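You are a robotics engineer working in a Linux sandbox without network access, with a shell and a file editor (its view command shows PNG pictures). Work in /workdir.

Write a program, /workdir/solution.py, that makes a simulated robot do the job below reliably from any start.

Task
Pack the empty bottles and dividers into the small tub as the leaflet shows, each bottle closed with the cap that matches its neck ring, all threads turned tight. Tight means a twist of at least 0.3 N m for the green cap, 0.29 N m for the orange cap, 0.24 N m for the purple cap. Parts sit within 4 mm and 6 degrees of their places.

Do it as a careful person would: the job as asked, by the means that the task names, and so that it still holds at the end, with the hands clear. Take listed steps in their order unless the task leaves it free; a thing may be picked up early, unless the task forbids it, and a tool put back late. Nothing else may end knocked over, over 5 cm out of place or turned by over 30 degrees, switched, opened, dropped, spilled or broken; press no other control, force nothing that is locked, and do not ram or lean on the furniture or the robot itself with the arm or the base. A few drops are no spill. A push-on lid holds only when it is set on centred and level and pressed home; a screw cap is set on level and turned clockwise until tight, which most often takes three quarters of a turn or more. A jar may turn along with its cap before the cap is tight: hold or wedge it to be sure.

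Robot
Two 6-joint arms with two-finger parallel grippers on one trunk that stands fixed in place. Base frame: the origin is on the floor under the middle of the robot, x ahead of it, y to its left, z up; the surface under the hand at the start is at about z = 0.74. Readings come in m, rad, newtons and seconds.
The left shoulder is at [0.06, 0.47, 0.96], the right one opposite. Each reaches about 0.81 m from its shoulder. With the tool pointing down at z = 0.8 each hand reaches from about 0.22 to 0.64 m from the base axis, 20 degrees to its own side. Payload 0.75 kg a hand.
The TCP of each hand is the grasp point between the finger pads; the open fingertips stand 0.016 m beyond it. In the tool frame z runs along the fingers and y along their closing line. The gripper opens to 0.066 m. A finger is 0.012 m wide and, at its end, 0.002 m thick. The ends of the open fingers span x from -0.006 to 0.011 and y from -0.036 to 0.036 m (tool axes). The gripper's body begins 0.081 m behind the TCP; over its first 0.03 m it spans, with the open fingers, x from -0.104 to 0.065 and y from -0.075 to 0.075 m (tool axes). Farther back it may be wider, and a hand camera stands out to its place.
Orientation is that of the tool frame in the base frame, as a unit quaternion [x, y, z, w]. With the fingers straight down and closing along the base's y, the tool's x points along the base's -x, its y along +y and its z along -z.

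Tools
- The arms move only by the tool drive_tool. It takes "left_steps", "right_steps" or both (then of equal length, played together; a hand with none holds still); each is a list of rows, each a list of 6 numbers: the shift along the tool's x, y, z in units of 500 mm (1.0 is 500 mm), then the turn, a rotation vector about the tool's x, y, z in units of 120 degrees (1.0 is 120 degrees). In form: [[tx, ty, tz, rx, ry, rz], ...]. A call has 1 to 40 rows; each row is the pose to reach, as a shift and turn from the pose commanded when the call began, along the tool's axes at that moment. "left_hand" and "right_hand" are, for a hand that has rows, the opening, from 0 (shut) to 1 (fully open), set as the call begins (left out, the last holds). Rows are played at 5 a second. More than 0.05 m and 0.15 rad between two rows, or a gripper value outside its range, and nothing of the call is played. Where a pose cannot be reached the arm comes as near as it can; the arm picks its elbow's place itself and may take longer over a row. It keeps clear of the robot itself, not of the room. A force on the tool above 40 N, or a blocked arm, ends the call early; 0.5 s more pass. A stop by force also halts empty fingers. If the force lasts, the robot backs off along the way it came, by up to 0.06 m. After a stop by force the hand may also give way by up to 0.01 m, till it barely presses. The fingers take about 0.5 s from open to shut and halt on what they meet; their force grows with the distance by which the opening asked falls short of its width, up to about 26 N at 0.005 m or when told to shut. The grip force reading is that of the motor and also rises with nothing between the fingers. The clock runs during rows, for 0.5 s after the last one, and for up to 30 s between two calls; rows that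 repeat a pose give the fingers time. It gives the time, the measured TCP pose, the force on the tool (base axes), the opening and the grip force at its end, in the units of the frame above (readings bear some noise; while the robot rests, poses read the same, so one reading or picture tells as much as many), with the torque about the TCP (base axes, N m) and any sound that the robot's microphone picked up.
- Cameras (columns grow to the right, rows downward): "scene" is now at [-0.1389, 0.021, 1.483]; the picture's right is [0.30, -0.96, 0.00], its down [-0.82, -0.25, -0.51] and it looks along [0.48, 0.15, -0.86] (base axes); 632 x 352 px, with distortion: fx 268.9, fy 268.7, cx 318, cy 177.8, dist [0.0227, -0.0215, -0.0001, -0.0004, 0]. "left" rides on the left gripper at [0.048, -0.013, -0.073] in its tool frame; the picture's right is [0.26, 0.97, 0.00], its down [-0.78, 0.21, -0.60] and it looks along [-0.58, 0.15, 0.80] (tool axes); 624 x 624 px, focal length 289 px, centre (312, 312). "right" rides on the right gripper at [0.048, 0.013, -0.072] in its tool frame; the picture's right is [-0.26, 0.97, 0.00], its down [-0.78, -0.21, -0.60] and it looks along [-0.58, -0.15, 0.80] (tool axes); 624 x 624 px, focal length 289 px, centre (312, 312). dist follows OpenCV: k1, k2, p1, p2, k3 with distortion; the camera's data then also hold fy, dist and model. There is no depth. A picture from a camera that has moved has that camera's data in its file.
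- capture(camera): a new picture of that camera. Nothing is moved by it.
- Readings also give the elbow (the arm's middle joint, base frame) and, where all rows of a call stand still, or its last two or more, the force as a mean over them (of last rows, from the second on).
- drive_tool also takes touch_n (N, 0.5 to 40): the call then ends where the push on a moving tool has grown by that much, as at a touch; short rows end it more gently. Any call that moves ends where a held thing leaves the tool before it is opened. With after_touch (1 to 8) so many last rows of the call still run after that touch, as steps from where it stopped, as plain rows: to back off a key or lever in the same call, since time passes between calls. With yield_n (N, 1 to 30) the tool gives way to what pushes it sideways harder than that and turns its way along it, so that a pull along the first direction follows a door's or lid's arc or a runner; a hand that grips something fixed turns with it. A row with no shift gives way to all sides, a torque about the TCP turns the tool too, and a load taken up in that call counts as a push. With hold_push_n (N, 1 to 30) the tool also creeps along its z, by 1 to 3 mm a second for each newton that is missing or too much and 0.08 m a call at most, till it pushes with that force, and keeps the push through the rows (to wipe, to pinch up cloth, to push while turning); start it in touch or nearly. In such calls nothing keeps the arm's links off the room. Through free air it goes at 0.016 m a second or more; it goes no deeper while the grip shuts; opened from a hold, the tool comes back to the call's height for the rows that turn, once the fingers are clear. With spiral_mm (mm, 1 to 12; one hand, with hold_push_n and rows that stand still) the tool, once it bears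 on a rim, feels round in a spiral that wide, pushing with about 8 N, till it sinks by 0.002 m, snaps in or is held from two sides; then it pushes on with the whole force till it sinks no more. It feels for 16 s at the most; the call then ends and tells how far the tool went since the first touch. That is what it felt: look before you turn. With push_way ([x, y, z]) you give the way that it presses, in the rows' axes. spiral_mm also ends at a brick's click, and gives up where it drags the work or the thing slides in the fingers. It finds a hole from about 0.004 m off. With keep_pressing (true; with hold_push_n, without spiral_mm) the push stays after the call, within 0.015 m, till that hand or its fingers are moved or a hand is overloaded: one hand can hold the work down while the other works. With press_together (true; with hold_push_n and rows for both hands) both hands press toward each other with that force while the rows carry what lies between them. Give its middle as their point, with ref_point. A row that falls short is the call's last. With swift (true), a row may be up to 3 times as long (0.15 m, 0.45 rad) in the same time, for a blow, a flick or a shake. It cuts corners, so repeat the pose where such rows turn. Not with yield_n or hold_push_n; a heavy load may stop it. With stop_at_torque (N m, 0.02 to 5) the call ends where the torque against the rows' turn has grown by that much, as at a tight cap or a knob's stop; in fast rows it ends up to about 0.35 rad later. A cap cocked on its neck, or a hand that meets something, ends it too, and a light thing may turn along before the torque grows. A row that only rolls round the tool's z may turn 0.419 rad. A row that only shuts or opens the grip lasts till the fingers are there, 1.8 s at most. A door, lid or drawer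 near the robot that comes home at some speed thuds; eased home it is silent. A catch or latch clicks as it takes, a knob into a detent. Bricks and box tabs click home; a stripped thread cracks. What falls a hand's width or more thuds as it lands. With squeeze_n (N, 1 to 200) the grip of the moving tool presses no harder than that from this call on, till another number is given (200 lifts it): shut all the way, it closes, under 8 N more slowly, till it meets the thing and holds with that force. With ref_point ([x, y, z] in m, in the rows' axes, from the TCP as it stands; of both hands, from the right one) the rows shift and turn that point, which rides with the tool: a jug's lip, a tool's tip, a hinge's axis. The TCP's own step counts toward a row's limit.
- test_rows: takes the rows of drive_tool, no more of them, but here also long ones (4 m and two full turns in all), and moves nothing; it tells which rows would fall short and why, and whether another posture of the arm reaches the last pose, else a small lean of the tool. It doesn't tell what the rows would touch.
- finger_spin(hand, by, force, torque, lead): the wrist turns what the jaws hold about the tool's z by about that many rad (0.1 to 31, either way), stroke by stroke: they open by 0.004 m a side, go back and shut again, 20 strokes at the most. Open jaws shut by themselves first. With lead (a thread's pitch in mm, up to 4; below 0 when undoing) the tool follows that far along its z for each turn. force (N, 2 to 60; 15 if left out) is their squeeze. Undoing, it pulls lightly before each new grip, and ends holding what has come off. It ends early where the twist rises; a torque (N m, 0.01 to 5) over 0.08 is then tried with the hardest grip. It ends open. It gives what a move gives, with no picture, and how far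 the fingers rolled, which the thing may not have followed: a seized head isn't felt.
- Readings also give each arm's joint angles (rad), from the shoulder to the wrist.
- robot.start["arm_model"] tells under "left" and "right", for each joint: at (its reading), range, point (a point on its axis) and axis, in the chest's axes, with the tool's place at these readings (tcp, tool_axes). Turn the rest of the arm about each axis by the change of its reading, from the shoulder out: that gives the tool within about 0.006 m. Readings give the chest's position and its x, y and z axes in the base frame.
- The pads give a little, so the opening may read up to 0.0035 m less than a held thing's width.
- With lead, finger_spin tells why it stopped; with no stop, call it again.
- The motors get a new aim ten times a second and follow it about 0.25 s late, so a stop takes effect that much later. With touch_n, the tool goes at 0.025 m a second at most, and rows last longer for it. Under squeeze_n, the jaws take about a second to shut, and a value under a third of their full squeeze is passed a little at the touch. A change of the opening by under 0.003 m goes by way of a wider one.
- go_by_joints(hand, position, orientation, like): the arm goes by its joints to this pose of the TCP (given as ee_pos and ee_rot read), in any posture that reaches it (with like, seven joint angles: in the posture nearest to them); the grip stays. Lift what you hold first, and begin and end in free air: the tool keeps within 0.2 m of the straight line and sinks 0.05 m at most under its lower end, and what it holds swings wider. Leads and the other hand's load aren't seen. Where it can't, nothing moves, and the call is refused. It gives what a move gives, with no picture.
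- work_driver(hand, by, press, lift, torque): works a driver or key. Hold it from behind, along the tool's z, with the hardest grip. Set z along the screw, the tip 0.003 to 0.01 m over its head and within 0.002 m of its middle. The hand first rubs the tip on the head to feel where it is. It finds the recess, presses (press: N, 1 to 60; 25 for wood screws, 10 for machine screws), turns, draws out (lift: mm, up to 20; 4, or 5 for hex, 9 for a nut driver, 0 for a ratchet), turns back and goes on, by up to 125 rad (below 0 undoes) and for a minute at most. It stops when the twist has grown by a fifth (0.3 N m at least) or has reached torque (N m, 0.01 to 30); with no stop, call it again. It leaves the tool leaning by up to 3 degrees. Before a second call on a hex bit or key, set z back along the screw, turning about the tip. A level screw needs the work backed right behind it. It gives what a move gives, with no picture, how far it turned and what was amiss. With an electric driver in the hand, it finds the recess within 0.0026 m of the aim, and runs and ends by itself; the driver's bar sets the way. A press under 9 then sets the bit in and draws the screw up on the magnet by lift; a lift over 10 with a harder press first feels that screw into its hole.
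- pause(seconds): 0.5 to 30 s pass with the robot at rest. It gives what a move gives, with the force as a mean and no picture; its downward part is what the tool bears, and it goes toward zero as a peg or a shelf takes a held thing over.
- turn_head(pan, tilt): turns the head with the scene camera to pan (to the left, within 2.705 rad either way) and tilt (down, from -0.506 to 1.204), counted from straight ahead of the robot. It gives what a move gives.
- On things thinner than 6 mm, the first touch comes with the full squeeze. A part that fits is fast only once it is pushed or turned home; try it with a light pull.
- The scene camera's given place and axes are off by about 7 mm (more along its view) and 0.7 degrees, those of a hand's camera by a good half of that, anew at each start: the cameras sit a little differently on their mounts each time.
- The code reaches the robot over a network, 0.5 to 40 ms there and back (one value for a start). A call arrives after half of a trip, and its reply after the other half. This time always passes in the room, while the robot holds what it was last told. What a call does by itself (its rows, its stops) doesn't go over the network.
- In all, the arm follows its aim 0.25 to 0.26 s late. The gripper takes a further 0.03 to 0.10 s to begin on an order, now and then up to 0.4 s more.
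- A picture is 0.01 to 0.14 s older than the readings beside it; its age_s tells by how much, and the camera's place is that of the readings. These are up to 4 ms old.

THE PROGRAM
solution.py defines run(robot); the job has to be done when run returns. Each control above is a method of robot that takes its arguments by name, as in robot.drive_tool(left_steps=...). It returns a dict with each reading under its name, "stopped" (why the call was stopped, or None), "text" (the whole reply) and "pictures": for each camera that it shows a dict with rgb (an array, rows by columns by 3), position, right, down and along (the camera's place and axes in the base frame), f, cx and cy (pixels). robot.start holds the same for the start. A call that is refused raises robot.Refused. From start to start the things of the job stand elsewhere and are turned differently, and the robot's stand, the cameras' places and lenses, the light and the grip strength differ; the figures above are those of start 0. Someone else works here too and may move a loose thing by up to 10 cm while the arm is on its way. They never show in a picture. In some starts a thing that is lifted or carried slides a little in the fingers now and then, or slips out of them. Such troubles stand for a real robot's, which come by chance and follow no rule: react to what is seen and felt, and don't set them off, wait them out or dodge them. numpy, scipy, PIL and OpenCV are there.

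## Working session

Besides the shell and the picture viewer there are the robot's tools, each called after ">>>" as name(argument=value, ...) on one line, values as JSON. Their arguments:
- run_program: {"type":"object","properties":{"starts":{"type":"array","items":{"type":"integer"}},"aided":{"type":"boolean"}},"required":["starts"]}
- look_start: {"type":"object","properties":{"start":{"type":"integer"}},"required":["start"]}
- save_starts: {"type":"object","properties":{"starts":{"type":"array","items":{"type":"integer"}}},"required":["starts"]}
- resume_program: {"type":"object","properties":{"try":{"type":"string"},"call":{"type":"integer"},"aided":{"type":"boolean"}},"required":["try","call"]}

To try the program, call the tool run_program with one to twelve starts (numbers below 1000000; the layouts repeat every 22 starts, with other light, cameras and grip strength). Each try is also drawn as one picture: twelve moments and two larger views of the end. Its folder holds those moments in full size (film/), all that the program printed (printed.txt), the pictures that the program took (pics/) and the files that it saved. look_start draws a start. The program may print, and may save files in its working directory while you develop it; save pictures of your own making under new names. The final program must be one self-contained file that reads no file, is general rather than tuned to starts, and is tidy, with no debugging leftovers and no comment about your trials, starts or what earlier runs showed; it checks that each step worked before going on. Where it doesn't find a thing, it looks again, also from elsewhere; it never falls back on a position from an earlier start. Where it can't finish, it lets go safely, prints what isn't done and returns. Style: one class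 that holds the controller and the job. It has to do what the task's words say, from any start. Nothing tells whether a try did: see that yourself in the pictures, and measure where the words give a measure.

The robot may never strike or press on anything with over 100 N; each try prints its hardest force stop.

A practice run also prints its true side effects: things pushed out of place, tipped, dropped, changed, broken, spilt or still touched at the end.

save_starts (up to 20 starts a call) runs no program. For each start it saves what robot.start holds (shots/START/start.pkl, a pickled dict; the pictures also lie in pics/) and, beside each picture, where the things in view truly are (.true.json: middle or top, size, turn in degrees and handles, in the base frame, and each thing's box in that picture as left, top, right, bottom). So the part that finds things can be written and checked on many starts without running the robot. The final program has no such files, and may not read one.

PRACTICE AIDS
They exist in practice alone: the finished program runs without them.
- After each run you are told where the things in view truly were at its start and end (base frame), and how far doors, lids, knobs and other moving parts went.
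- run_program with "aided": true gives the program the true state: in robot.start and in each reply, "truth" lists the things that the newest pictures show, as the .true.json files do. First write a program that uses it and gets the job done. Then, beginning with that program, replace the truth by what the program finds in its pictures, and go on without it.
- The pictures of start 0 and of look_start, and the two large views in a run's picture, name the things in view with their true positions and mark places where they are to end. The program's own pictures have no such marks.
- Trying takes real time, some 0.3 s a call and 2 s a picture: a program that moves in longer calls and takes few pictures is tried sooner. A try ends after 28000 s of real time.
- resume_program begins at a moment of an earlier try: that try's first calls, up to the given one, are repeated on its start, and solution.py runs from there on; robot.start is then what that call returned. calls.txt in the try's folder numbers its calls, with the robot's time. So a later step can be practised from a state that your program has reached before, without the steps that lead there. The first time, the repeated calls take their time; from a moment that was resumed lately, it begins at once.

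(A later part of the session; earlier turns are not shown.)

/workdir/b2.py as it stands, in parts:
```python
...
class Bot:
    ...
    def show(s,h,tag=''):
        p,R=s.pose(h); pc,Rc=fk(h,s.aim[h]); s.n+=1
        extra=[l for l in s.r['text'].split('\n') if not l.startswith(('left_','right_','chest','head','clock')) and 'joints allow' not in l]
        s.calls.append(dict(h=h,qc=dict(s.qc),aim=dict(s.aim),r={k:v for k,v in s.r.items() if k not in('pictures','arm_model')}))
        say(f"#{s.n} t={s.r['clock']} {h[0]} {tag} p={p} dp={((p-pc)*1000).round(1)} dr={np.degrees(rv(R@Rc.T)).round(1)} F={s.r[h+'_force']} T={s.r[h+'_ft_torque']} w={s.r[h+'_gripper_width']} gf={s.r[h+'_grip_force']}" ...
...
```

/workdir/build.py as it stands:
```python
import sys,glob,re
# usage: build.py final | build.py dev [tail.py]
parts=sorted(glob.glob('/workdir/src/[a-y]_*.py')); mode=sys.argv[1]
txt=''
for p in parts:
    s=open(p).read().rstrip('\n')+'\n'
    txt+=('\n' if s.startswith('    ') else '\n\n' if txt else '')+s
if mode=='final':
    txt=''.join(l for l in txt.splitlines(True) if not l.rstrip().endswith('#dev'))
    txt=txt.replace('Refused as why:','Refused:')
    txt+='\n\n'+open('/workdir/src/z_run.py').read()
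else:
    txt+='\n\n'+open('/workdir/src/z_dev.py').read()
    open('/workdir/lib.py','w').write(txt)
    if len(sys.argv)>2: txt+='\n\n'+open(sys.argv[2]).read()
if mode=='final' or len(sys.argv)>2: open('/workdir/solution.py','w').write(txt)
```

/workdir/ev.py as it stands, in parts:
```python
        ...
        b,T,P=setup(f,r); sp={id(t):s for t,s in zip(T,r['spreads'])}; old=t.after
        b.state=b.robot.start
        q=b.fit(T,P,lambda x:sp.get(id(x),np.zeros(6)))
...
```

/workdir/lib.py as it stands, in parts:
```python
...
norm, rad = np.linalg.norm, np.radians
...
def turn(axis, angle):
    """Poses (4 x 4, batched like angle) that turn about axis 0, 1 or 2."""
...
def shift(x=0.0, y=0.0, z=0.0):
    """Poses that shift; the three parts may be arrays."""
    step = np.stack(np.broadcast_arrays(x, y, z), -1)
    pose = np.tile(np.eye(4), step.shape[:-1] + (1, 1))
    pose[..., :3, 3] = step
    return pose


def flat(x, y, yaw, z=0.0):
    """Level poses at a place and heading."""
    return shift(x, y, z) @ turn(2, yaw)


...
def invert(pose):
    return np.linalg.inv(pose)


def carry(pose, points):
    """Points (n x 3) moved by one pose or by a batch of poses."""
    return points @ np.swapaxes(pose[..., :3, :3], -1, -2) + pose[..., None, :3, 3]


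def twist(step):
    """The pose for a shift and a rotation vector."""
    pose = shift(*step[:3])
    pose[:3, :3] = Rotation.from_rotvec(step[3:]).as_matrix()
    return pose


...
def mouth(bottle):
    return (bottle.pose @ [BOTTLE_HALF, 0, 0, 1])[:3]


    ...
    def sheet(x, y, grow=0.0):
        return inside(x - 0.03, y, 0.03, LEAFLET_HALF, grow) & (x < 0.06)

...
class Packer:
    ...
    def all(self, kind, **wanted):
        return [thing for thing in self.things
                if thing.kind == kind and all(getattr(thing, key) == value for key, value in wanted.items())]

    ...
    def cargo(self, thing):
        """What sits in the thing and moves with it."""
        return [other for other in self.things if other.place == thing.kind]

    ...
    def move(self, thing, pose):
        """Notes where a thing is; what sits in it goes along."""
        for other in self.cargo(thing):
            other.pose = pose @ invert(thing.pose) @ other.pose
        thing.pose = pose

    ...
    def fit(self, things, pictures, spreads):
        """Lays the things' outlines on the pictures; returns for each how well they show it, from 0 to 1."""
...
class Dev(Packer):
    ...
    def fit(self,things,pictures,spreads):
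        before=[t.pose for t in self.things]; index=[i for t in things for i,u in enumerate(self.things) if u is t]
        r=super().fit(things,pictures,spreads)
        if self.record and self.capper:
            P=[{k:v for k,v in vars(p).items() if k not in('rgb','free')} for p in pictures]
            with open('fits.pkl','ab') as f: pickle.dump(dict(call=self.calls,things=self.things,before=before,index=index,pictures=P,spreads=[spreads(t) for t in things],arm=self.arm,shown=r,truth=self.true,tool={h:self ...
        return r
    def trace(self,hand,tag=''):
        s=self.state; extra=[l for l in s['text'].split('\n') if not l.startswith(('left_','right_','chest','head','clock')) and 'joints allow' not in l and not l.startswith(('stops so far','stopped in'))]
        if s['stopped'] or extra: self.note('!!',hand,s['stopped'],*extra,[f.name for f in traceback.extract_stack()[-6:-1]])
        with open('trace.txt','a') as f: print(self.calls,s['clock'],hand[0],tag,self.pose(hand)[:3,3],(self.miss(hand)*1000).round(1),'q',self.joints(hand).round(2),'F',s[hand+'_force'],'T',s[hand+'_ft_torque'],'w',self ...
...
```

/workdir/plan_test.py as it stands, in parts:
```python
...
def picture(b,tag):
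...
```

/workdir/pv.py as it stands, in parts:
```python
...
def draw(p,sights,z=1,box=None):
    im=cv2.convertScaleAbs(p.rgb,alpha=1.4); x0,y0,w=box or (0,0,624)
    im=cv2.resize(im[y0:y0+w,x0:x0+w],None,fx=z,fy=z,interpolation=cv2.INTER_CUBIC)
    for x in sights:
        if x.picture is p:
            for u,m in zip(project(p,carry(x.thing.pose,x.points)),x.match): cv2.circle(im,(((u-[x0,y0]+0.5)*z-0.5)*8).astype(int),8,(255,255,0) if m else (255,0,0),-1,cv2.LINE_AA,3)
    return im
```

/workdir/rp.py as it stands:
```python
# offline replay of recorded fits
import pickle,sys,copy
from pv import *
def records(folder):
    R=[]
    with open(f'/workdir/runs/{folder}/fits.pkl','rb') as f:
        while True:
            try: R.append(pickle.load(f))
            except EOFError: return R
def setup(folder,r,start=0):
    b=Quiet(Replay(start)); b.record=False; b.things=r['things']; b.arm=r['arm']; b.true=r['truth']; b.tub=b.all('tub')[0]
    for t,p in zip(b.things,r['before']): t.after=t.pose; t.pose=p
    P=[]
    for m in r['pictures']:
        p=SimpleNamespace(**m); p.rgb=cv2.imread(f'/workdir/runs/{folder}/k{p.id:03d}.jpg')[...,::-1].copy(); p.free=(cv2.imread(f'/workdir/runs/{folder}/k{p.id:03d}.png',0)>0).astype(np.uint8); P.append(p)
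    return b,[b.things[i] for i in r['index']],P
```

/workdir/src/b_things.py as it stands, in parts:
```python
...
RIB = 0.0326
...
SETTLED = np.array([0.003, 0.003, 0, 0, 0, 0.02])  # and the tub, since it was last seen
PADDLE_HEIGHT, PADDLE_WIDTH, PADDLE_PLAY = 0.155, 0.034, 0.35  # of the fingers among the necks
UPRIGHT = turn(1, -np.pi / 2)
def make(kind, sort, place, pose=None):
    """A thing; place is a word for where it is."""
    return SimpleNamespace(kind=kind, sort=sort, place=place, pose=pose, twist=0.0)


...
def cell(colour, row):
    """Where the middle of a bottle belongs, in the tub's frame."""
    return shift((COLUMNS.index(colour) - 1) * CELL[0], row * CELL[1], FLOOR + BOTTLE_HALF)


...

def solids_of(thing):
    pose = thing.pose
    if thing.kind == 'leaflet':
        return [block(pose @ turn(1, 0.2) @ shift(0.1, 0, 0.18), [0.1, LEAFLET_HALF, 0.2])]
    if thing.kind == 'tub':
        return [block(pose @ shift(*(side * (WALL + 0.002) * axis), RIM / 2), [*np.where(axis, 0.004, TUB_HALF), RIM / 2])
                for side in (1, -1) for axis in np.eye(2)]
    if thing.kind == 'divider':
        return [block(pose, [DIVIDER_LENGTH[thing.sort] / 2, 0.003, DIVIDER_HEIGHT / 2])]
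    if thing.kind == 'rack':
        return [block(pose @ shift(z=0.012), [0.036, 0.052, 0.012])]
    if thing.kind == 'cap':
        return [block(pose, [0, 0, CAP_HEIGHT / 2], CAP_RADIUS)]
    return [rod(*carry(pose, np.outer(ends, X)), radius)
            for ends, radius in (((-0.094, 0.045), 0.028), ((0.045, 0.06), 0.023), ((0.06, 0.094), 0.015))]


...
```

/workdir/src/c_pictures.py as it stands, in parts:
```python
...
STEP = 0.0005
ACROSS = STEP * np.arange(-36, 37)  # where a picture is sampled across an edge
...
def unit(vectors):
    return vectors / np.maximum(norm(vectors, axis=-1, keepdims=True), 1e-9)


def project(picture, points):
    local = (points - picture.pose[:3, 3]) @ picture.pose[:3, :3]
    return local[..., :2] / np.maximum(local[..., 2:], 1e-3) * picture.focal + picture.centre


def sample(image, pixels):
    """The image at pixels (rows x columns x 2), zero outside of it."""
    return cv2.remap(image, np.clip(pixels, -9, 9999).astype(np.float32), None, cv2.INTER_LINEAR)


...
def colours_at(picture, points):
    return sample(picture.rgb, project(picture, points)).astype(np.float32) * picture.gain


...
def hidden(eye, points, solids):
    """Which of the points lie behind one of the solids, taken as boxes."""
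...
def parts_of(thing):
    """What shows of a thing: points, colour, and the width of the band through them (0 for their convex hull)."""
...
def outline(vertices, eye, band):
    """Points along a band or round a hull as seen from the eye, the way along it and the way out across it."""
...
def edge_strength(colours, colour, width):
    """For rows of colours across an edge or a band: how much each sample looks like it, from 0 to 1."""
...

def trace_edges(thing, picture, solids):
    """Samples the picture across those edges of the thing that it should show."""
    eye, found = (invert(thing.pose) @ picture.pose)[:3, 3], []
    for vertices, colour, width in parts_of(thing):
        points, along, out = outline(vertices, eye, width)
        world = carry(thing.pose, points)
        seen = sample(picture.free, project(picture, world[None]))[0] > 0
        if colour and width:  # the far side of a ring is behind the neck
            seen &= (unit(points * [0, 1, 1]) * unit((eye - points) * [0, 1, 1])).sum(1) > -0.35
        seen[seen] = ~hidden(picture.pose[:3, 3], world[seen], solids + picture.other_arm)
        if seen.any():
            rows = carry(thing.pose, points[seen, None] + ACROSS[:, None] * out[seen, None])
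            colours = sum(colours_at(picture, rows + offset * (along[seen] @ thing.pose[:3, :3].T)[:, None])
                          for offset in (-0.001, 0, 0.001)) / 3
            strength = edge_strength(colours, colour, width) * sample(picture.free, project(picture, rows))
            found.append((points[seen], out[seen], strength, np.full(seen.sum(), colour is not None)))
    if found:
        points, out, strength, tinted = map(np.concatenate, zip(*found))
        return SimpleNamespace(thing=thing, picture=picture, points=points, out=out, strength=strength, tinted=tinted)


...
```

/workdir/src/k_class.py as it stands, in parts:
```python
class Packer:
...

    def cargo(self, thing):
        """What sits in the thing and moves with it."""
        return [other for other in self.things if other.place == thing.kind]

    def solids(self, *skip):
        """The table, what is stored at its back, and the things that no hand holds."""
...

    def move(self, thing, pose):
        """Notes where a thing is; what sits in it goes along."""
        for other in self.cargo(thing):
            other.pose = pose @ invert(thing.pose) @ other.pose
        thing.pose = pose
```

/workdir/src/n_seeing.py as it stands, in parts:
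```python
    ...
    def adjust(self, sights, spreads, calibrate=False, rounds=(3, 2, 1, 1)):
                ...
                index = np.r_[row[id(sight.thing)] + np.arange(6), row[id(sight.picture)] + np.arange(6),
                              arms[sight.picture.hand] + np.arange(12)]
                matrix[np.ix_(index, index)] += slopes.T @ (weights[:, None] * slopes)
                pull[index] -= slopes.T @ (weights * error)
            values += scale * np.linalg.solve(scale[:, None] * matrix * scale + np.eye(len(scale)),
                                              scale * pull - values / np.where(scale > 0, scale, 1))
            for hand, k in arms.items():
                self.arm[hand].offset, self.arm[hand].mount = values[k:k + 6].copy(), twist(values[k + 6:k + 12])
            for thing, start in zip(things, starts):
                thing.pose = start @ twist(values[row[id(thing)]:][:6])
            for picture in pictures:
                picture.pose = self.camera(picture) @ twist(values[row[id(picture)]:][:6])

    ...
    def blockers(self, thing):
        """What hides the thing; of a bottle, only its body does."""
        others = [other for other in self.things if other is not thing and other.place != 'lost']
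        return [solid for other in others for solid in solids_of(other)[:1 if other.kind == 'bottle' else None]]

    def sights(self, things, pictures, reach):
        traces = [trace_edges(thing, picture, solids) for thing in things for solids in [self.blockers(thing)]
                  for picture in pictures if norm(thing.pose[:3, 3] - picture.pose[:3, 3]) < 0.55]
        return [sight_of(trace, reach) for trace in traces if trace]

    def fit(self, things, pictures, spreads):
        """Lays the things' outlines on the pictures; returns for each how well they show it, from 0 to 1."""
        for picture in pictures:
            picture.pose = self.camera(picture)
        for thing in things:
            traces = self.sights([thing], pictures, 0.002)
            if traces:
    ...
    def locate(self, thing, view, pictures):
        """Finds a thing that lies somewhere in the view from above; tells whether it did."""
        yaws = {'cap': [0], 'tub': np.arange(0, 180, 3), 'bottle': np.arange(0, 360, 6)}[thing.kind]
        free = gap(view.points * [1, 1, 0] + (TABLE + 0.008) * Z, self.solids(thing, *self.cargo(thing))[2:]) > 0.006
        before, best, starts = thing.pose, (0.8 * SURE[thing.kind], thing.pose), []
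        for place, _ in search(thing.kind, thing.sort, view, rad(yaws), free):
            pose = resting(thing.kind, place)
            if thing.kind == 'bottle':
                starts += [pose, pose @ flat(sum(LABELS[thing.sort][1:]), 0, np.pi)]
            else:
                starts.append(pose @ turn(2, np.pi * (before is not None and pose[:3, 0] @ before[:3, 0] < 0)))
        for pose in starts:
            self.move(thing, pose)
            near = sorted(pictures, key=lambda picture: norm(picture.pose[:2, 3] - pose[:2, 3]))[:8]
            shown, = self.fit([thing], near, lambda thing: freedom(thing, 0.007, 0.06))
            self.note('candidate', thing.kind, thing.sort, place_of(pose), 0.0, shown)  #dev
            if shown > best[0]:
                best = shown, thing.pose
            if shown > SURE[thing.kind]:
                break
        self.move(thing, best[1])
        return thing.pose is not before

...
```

```bash
cd /workdir && python3 - <<'E'
p='/workdir/src/c_pictures.py'; s=open(p).read()
a=s.index("def trace_edges"); 
s=s[:a]+'''def trace_edges(part, thing, picture, solids):
    """Samples the picture across the edges that it should show of a thing itself or of a part that sits in it."""
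    eye, found = (invert(part.pose) @ picture.pose)[:3, 3], []
    for vertices, colour, width in parts_of(part):
        if colour is None and part is not thing:
            continue
        points, along, out = outline(vertices, eye, width)
        world = carry(part.pose, points)
        seen = sample(picture.free, project(picture, world[None]))[0] > 0
        if colour and width:  # the far side of a ring is behind the neck
            seen &= (unit(points * [0, 1, 1]) * unit((eye - points) * [0, 1, 1])).sum(1) > -0.35
        seen[seen] = ~hidden(picture.pose[:3, 3], world[seen], solids + picture.other_arm)
        if seen.any():
            rows = carry(part.pose, points[seen, None] + ACROSS[:, None] * out[seen, None])
            colours = sum(colours_at(picture, rows + offset * (along[seen] @ part.pose[:3, :3].T)[:, None])
                          for offset in (-0.001, 0, 0.001)) / 3
            strength = edge_strength(colours, colour, width) * sample(picture.free, project(picture, rows))
            found.append((points[seen], out[seen], strength, np.full(seen.sum(), colour is not None)))
    if not found:
        return None
    points, out, strength, tinted = map(np.concatenate, zip(*found))
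    seat = invert(thing.pose) @ part.pose
    return SimpleNamespace(thing=thing, picture=picture, points=carry(seat, points), out=out @ seat[:3, :3].T,
                           strength=strength, tinted=tinted, play=0 if part is thing else PLAY[part.kind])


def best_shift(traces, spread, random):
    """The move of the thing, within about this spread, that lays its edges on the strongest ones in the pictures."""
    slopes = np.vstack([np.c_[trace.out, np.cross(trace.points, trace.out)] for trace in traces]) * spread / STEP
    strength = np.vstack([ndimage.uniform_filter1d(trace.strength, 1 + 2 * round(trace.play / STEP))
                          * (1 + 300 * trace.play) for trace in traces])
    leaders, scatter, rows = np.zeros((1, 6)), 1.0, np.arange(len(slopes))
    for blur, count in ((4, 900), (3, 400), (2, 300), (1.5, 200)):
        table = np.pad(ndimage.gaussian_filter1d(strength, blur, axis=1, mode='constant'), ((0, 0), (1, 1)))
        moves = np.vstack([leaders, leaders[random.integers(len(leaders), size=count)] + random.normal(0, scatter, (count, 6))])
        moves *= np.asarray(spread) > 0
        columns = np.clip(moves @ slopes.T + len(ACROSS) / 2 + 1, 0, len(ACROSS) + 1).astype(int)
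        score = table[rows, columns].mean(1) * np.exp(-0.012 * (moves ** 2).sum(1))
        leaders, scatter = moves[np.argsort(-score)[:10]], scatter * 0.4
    return twist(leaders[0] * spread)


def sight_of(trace, reach):
    """Takes the strongest edge near each of the traced points as seen."""
    strength = trace.strength
    k = np.clip((strength * np.exp(-0.5 * (ACROSS / (reach + trace.play)) ** 2)).argmax(1), 2, len(ACROSS) - 3)
    rows = np.arange(len(k))
    k += np.array([strength[rows, k + j] for j in (-1, 0, 1)]).argmax(0) - 1
    before, peak, after = (strength[rows, k + j] for j in (-1, 0, 1))
    offset = ACROSS[k] + STEP * np.clip(0.5 * (after - before) / np.maximum(2 * peak - before - after, 1e-6), -0.5, 0.5)
    to_camera = invert(trace.picture.pose) @ trace.thing.pose
    rays, out = unit(carry(to_camera, trace.points + offset[:, None] * trace.out)), trace.out @ to_camera[:3, :3].T
    trace.planes = unit(out - (out * rays).sum(1, keepdims=True) * rays)
    trace.weights = np.where(peak > 0.15, peak, 0) / (1 + (trace.play / 0.0007) ** 2)
    trace.match = (peak > 0.2) & (abs(offset) < 0.0015 + trace.play)
    trace.offset = offset  #dev
    return trace


def quality(sights):
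    """The share of a thing's edges that were found.

    The coloured ones count as much as all the others; of the tub, those along it and those across it must both show.
    """
    if not sights:
        return 0.0
    match, tinted, out = (np.concatenate([getattr(sight, key) for sight in sights]) for key in ('match', 'tinted', 'out'))
    if sights[0].thing.kind == 'tub':
        return float(min(match @ weights / (weights.sum() + 1) for weights in out.T[:2] ** 2))
    counts = np.array([tinted.sum(), (~tinted).sum()])
    return float(np.average([match @ tinted, match @ ~tinted] / (counts + 3), weights=np.minimum(counts, 12)))
'''
open(p,'w').write(s)
p='/workdir/src/b_things.py'; s=open(p).read()
s=s.replace("PADDLE_HEIGHT, PADDLE_WIDTH, PADDLE_PLAY = 0.155, 0.034, 0.35  # of the fingers among the necks",
"PLAY = {'divider': 0.0005, 'bottle': 0.0035, 'cap': 0.0035}  # of what sits in the tub\nPADDLE_HEIGHT, PADDLE_WIDTH, PADDLE_PLAY = 0.155, 0.034, 0.92  # of the fingers among the necks")
open(p,'w').write(s)
p='/workdir/src/n_seeing.py'; s=open(p).read()
a=s.index("    def sights"); b=s.index("    def fit")
s=s[:a]+'''    def sights(self, things, pictures, reach):
        """What the pictures show of the things; what sits in one of them counts as a part of it."""
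        traces = []
        for thing in things:
            for part in [thing] + [part for part in self.cargo(thing) if id(part) not in map(id, things)]:
                solids = self.blockers(part)
                traces += [trace_edges(part, thing, picture, solids) for picture in pictures
                           if norm(part.pose[:3, 3] - picture.pose[:3, 3]) < 0.55]
        return [sight_of(trace, reach) for trace in traces if trace]

'''+s[b:]
s=s.replace("""            for thing, start in zip(things, starts):
                thing.pose = start @ twist(values[row[id(thing)]:][:6])""","""            for thing, start in sorted(zip(things, starts), key=lambda pair: pair[0] is not self.tub):
                self.move(thing, start @ twist(values[row[id(thing)]:][:6]))""")
s=s.replace("""        for pose in starts:
            self.move(thing, pose)""","""        if self.cargo(thing):
            starts = [before @ turn(2, angle) for angle in (0, 0.2, -0.2, 0.4, -0.4)] + starts
        for pose in starts:
            self.move(thing, pose)""")
open(p,'w').write(s)
E
python3 build.py dev; sed -i 's/b.state=b.robot.start/b.state=b.robot.start; snap_cargo(b)/' ev.py
cat >> rp.py <<'E'
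def snap_cargo(b):
    for t in b.all('divider',place='tub'):
        s=invert(b.tub.pose)@t.pose
        if abs(s[2,3]-0.052)<0.001: t.pose=b.tub.pose@flat(round(s[0,3]/RIB)*RIB,0,(t.sort=='short')*np.pi/2,0.052)
E
python3 ev.py '025_start*' tub v > v/ev.txt; grep -v "^025" v/ev.txt; grep "^025" v/ev.txt | awk '{for(i=1;i<=NF;i++) if($i=="q") q=$(i+1); if(q<0.7||$2>600) print}' | sed "s/'//g; s/, / /g; s/025_start//; s/tub table//" | cut -c1-110
```

```text
('tub', 'table', 1, '', 1) 10 q 0.05/0.80 mean [17.1 -0.8  0. ] rms [32.6  1.3  0. ] max [93.3  2.3  0. ] | q 0.52/0.87 mean [17.  -0.9  0. ] rms [31.8  1.4  0. ] max [89.9  2.4  0. ]
('tub', 'table', 1, 'full', 1) 14 q 0.04/0.28 mean [ 0. -1. -0.] rms [34.4  7.   0. ] max [67.1 20.7  0. ] | q 0.24/0.70 mean [ 0.4 -0.6 -0. ] rms [33.1  6.9  0. ] max [61.6 19.3  0. ]
('tub', 'table', 2, '', 1) 30 q 0.20/0.91 mean [ 0.5 -0.   0. ] rms [3.4 1.1 0. ] max [18.1  2.9  0. ] | q 0.65/0.96 mean [ 1.  -0.1  0. ] rms [4.3 1.  0. ] max [17.9  2.7  0. ]
('tub', 'table', 2, 'full', 1) 4 q 0.54/0.74 mean [-1.   0.4  0. ] rms [1.  1.3 0. ] max [1.4 1.8 0. ] | q 0.86/0.90 mean [-1.   0.4  0. ] rms [1.  1.4 0. ] max [1.3 1.8 0. ]
('tub', 'table', 3, 'full', 1) 2 q 0.13/0.21 mean [-18.8  -1.4   0. ] rms [19.5  1.4  0. ] max [24.   1.6  0. ] | q 0.68/0.70 mean [-14.1  -1.5   0. ] rms [14.1  1.5  0. ] max [14.3  1.8  0. ]
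0 148 [38] ( 1  1) small q 0.23 [93.3 -0.6  0. ] was 0.52 [89.9 -1.2  0. ]
0 148 [38] ( 1  1) small q 0.64 [23. -1.  0.] was 0.85 [22.9 -1.   0. ]
0 150 [39] ( 1  1) small q 0.21 [26.9 -0.8  0. ] was 0.56 [26.8 -0.8  0. ]
0 157 [40] ( 1  1) small q 0.05 [25.4 -2.1  0. ] was 0.58 [27.2 -2.1  0. ]
0 170 [42 43] ( 2  1) small q 0.20 [18.1 -1.5  0. ] was 0.65 [17.9 -1.6  0. ]
9 240 [59 60] ( 2  1) small q 0.69 [-0.2  2.9  0. ] was 0.93 [0.2 2.7 0. ]
9 243 [61 62] ( 2  1) small q 0.58 [0.5 1.8 0. ] was 0.94 [0.5 1.8 0. ]
9 316 [76 77] ( 2  1) small q 0.50 [0.4 0.7 0. ] was 0.83 [0.2 0.5 0. ]
9 322 [78 79] ( 2  1) small q 0.46 [-0.4  1.   0. ] was 0.89 [ 0.4 -0.2  0. ]
9 394 [93 94] ( 2 full 1) small q 0.67 [-1.4  1.8  0. ] was 0.86 [-1.2  1.8  0. ]
9 397 [95 96] ( 2 full 1) small q 0.54 [-1.1  0.9  0. ] was 0.89 [-0.8  1.   0. ]
9 614 [118] ( 1 full 1) small q 0.87 [-0.1 -0.3  0. ] was 0.91 [ 0.1 -0.6  0. ]
9 621 [119] ( 1 full 1) small q 0.09 [12.2  9.8 -0. ] was 0.36 [13.7  9.4 -0. ]
9 621 [119] ( 1 full 1) small q 0.69 [ 0.5 -0.7  0. ] was 0.92 [ 1.2 -0.9  0. ]
9 623 [120] ( 1 full 1) small q 0.66 [ 2.3 -0.9  0. ] was 0.91 [ 0.3 -0.7  0. ]
9 630 [121] ( 1 full 1) small q 0.04 [-4.3 11.1 -0. ] was 0.25 [-1.3 11.7 -0. ]
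9 630 [121] ( 1 full 1) small q 0.48 [ 0.9 -1.7  0. ] was 0.91 [ 0.2 -1.6  0. ]
9 632 [122] ( 1 full 1) small q 0.62 [ 3.2 -1.8  0. ] was 0.81 [-0.2 -1.7  0. ]
9 638 [123] ( 1 full 1) small q 0.04 [6.6 1.6 0. ] was 0.24 [3.3 6.5 0. ]
9 638 [123] ( 1 full 1) small q 0.06 [60.3 -1.5  0. ] was 0.71 [58.8 -1.5  0. ]
9 640 [124] ( 1 full 1) small q 0.06 [60.1 -1.8  0. ] was 0.67 [58.4 -1.9  0. ]
9 646 [125] ( 1 full 1) small q 0.32 [ 12.9 -20.7   0. ] was 0.28 [ 17.  -19.3   0. ]
9 646 [125] ( 1 full 1) small q 0.33 [-60.7  -2.5   0. ] was 0.84 [-61.6  -2.3   0. ]
9 648 [126] ( 1 full 1) small q 0.23 [-67.1  -2.2   0. ] was 0.62 [-59.8  -2.6   0. ]
9 654 [127] ( 1 full 1) small q 0.13 [-26.8  -2.7   0. ] was 0.69 [-24.4  -2.7   0. ]
9 699 [133 134 135] ( 3 full 1) small q 0.13 [-24.   -1.6   0. ] was 0.71 [-13.9  -1.8   0. ]
9 813 [144 145 146] ( 3 full 1) small q 0.28 [-13.5  -1.2   0. ] was 0.68 [-14.3  -1.2   0. ]
```

```bash
cd /workdir && cat > v3.py <<'E'
from rp import *
# v3.py kind cols w folder:id ... : refits and draws
kind=sys.argv[1]; cols=int(sys.argv[2]); w=int(sys.argv[3]); I=[]
for a in sys.argv[4:]:
    f,i=a.split(':'); i=int(i); f=f.replace('s','_start'); R=records(f)
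    r=[r for r in R if i in [p['id'] for p in r['pictures']] and r['things'][r['index'][0]].kind==kind][-1]
    b,T,P=setup(f,r); snap_cargo(b); p=[p for p in P if p.id==i][0]; sp={id(t):s for t,s in zip(T,r['spreads'])}
    q=b.fit(T,P,lambda x:sp.get(id(x),np.zeros(6))); t=T[0]; print(a,q)
    c=project(p,mouth(t)-0.012*Z if kind=='bottle' and w<300 else t.pose[:3,3]+0.08*Z*(kind=='tub')); x0,y0=np.clip(c-w/2,0,624-w).astype(int)
    I.append(draw(p,b.last_sights,520/w,(x0,y0,w))[::-1,::-1][:519,:519])
sheet(I,cols)
E
python3 v3.py tub 3 480 025s0:38 025s0:39 025s9:78 025s9:79 025s9:121 025s9:95; grep -n "^\[1[2-6][0-9] " runs/025_start0/out.txt | cut -c1-170
```

```text
025s0:38 [0.6430739891462335]
025s0:39 [0.21327636699212799]
025s9:78 [0.46180839704906446]
025s9:79 [0.46180839704906446]
025s9:121 [0.4790255006058479]
025s9:95 [0.544784289255219]
48:[123 t=243.2] held cap green k33 0 0 [0.8333] [-1.7 -0.9 3.1 -0.9 -7.6 0.0] | err [-0.2 -0.5 -3.4] tilt 0
49:[124 t=246.0] lower 0.012 [-0.2416 -0.7605 0.3324 1.09 2.847 0.02663]
50:[125 t=247.5] lower 0.0005 [-0.5 0.2 -1.3 -1.9 5.4 -3.0]
51:[128 t=251.0] spot cap green k34 0.8889 [-2.333 0.3032 0 0 0 0] | err [-0.3032 -1.333 0] tilt 0
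52:[128 t=251.0] aside cap orange [0.3085 -0.05057 0] [0.352 -0.43 1.571] 7.121
53:[131 t=256.7] spot cap orange k35 0.8889 [-2.612 0.783 0 0 0 0] | err [-0.1059 -0.7882 0] tilt 0
54:[136 t=264.3] take right cap orange width 0.0302 miss [0.8 0.4 2.3 4.3 -1.1 -1.4]
55:[140 t=271.2] held cap orange k36 0 0 [0.8235] [0.3675 -0.1621 0.2778 -1.053 1.024 -0.002526] | err [-0.07971 -0.4922 -2.449] tilt 0
56:[141 t=274.0] lower 0.012 [-2.7 -0.6 -0.4 0.9 7.4 0.3]
57:[142 t=275.6] lower 0.0005 [-1.316 -0.9059 -0.5627 -0.7585 0.1144 -2.756]
58:[145 t=279.9] spot cap orange k37 0.8889 [0.9402 -0.6947 0 0 0 0] | err [-0.3053 -1.06 0] tilt 0
59:[145 t=279.9] station [0.5287 0.09952 1.434] [0.385 -0.175 0.4538] 763.9 -0.9801
60:[145 t=279.9] drag right 19 19 [0.5287 0.09952 1.434] [0.385 -0.175 0.4538] 8.36
61:[148 t=285.1] spot tub small k38 0.5156 [3.3 -15.4 0.0 0.0 0.0 -11.3] | err [15.5 88.7 0.0] tilt 0 yaw -1.49
62:[148 t=285.1] candidate tub small [0.5347 0.03652 1.414] 0 0.8542
63:[148 t=285.1] station [0.5347 0.03443 1.438] [0.385 -0.175 0.4538] 514.3 -0.9841
64:[148 t=285.1] drag right 15 15 [0.5347 0.03443 1.438] [0.385 -0.175 0.4538] 4.062
65:[150 t=287.3] spot tub small k39 0.5606 [3.9 0.2 0.0 0.0 0.0 -2.5] | err [6.0 26.3 0.0] tilt 0 yaw -0.7614
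66:[153 t=292.2] pinch 0.0066 [-1.5 -0.0 0.8 -2.7 3.8 4.6]
67:[157 t=302.5] spot tub small k40 0.5797 [0.0 1.0 0.0 0.0 0.0 17.8] | err [26.8 10.6 0.0] tilt 0 yaw 0.6401
68:[157 t=302.5] station [0.3838 -0.1704 0.4824] [0.385 -0.175 0.4538] 0.09847 -0.02863
69:[157 t=302.5] divider right 5.298 2.535 0.003243
70:[160 t=306.2] spot divider long k41 0.8 [-2.8 -0.8 0.0 0.0 0.0 -3.5] | err [3.097 0.5566 0] tilt 0
71:[165 t=313.8] take right divider long width 0.0029 miss [-0.9 -0.6 0.6 4.7 -1.2 2.7]
```

View /workdir/v/a.png

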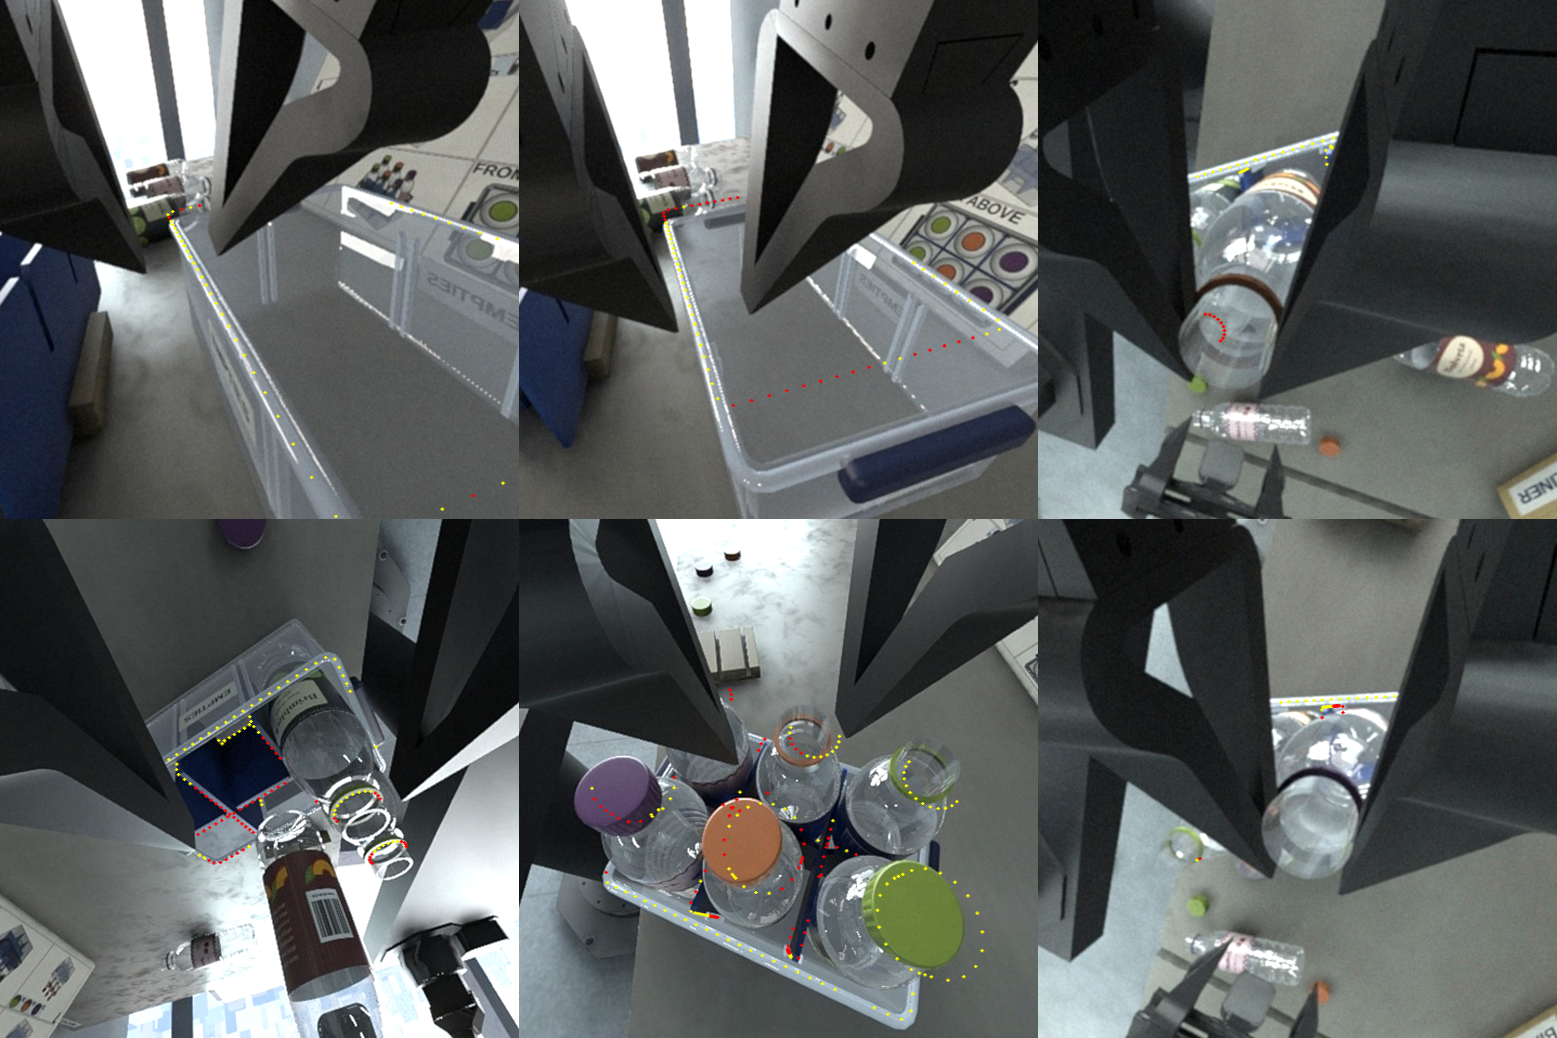

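```bash
cd /workdir && python3 - <<'E'
p='/workdir/src/c_pictures.py'; s=open(p).read()
s=s.replace("""        return float(min(match @ weights / (weights.sum() + 1) for weights in out.T[:2] ** 2))
""","""        weights = out.T[:2, None] ** 2 * np.array([tinted, ~tinted])
        return float((weights @ match / (weights.sum(-1) + 3)).max(1).min())
""")
open(p,'w').write(s)
p='/workdir/src/k_class.py'; s=open(p).read()
a=s.index("    def cargo")
b=s.index("    def solids")
s=s[:a]+'''    def cargo(self, thing):
        """What sits in the thing and moves with it."""
        return [other for other in self.things if thing is self.tub and other.place == 'tub']

'''+s[b:]
a=s.index("    def move")
s=s[:a]+'''    def move(self, thing, pose):
        """Notes where a thing is; what sits in it goes along."""
        thing.pose = pose
        for other in self.cargo(thing):
            other.pose = pose @ other.seat
'''
open(p,'w').write(s)
p='/workdir/src/b_things.py'; s=open(p).read()
s=s.replace('''    """A thing; place is a word for where it is."""
    return SimpleNamespace(kind=kind, sort=sort, place=place, pose=pose, twist=0.0)''','''    """A thing; place is a word for where it is, seat the pose in the tub's frame where it belongs."""
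    return SimpleNamespace(kind=kind, sort=sort, place=place, pose=pose, seat=None, twist=0.0)''')
open(p,'w').write(s)
s=open('rp.py').read(); s=s[:s.index('def snap_cargo')]+'''def snap_cargo(b):
    for t in b.cargo(b.tub):
        s=invert(b.tub.pose)@t.pose
        if getattr(t,'seat',None) is not None: continue
        if t.kind=='divider': t.seat=flat(round(s[0,3]/RIB)*RIB,0,(t.sort=='short')*np.pi/2,0.052)
        else: t.seat=cell(t.sort,np.sign(s[1,3]))@(UPRIGHT if t.kind=='bottle' else shift(z=0.09))
        t.pose=b.tub.pose@t.seat
'''
open('rp.py','w').write(s)
E
python3 build.py dev; python3 ev.py '025_start*' tub v > v/ev.txt; grep -v "^025" v/ev.txt | cut -d'|' -f1; grep "^025" v/ev.txt | awk '{for(i=1;i<=NF;i++) if($i=="q") q=$(i+1); if(q<0.66||$2>600) print}' | sed "s/'//g; s/, / /g; s/025_start//; s/tub table//; s/was.*//; s/small//" | cut -c1-110
```

```text
('tub', 'table', 1, '', 1) 10 q 0.05/0.68 mean [17.1 -0.8  0. ] rms [32.6  1.3  0. ] max [93.3  2.3  0. ] 
('tub', 'table', 1, 'full', 1) 14 q 0.12/0.44 mean [ 0.4 -1.1 -0. ] rms [34.6  6.4  0. ] max [67.2 18.6  0. ] 
('tub', 'table', 2, '', 1) 30 q 0.19/0.88 mean [ 0.5 -0.   0. ] rms [3.4 1.1 0. ] max [18.1  2.9  0. ] 
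('tub', 'table', 2, 'full', 1) 4 q 0.62/0.72 mean [-0.8  0.3  0. ] rms [1.  1.3 0. ] max [1.5 1.7 0. ] 
('tub', 'table', 3, 'full', 1) 2 q 0.13/0.54 mean [-13.6  -1.2   0. ] rms [19.1  1.4  0. ] max [26.9  1.8  0. ] 
0 148 [38] ( 1  1)  q 0.19 [93.3 -0.6  0. ] 
0 148 [38] ( 1  1)  q 0.48 [23. -1.  0.] 
0 150 [39] ( 1  1)  q 0.19 [26.9 -0.8  0. ] 
0 157 [40] ( 1  1)  q 0.05 [25.4 -2.1  0. ] 
0 170 [42 43] ( 2  1)  q 0.19 [18.1 -1.5  0. ] 
9 316 [76 77] ( 2  1)  q 0.51 [0.4 0.6 0. ] 
9 322 [78 79] ( 2  1)  q 0.50 [-0.6  1.1  0. ] 
9 394 [93 94] ( 2 full 1)  q 0.63 [-1.5  1.7  0. ] 
9 397 [95 96] ( 2 full 1)  q 0.62 [-1.1  1.   0. ] 
9 614 [118] ( 1 full 1)  q 0.85 [ 0.1 -0.6  0. ] 
9 621 [119] ( 1 full 1)  q 0.12 [12.8  7.2 -0. ] 
9 621 [119] ( 1 full 1)  q 0.76 [ 0.3 -0.8  0. ] 
9 623 [120] ( 1 full 1)  q 0.84 [-0.5 -0.8  0. ] 
9 630 [121] ( 1 full 1)  q 0.18 [10.5 12.1 -0. ] 
9 630 [121] ( 1 full 1)  q 0.88 [-0.2 -1.6  0. ] 
9 632 [122] ( 1 full 1)  q 0.81 [-0.6 -1.6  0. ] 
9 638 [123] ( 1 full 1)  q 0.14 [5.4 0.2 0. ] 
9 638 [123] ( 1 full 1)  q 0.40 [57.5 -1.5  0. ] 
9 640 [124] ( 1 full 1)  q 0.17 [62.1 -1.8  0. ] 
9 646 [125] ( 1 full 1)  q 0.36 [ 15.4 -18.6   0. ] 
9 646 [125] ( 1 full 1)  q 0.62 [-60.4  -2.4   0. ] 
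9 648 [126] ( 1 full 1)  q 0.47 [-67.2  -2.3   0. ] 
9 654 [127] ( 1 full 1)  q 0.18 [-30.4  -2.7   0. ] 
9 699 [133 134 135] ( 3 full 1)  q 0.13 [-26.9  -1.8   0. ] 
9 813 [144 145 146] ( 3 full 1)  q 0.95 [-0.2 -0.7  0. ] 
```

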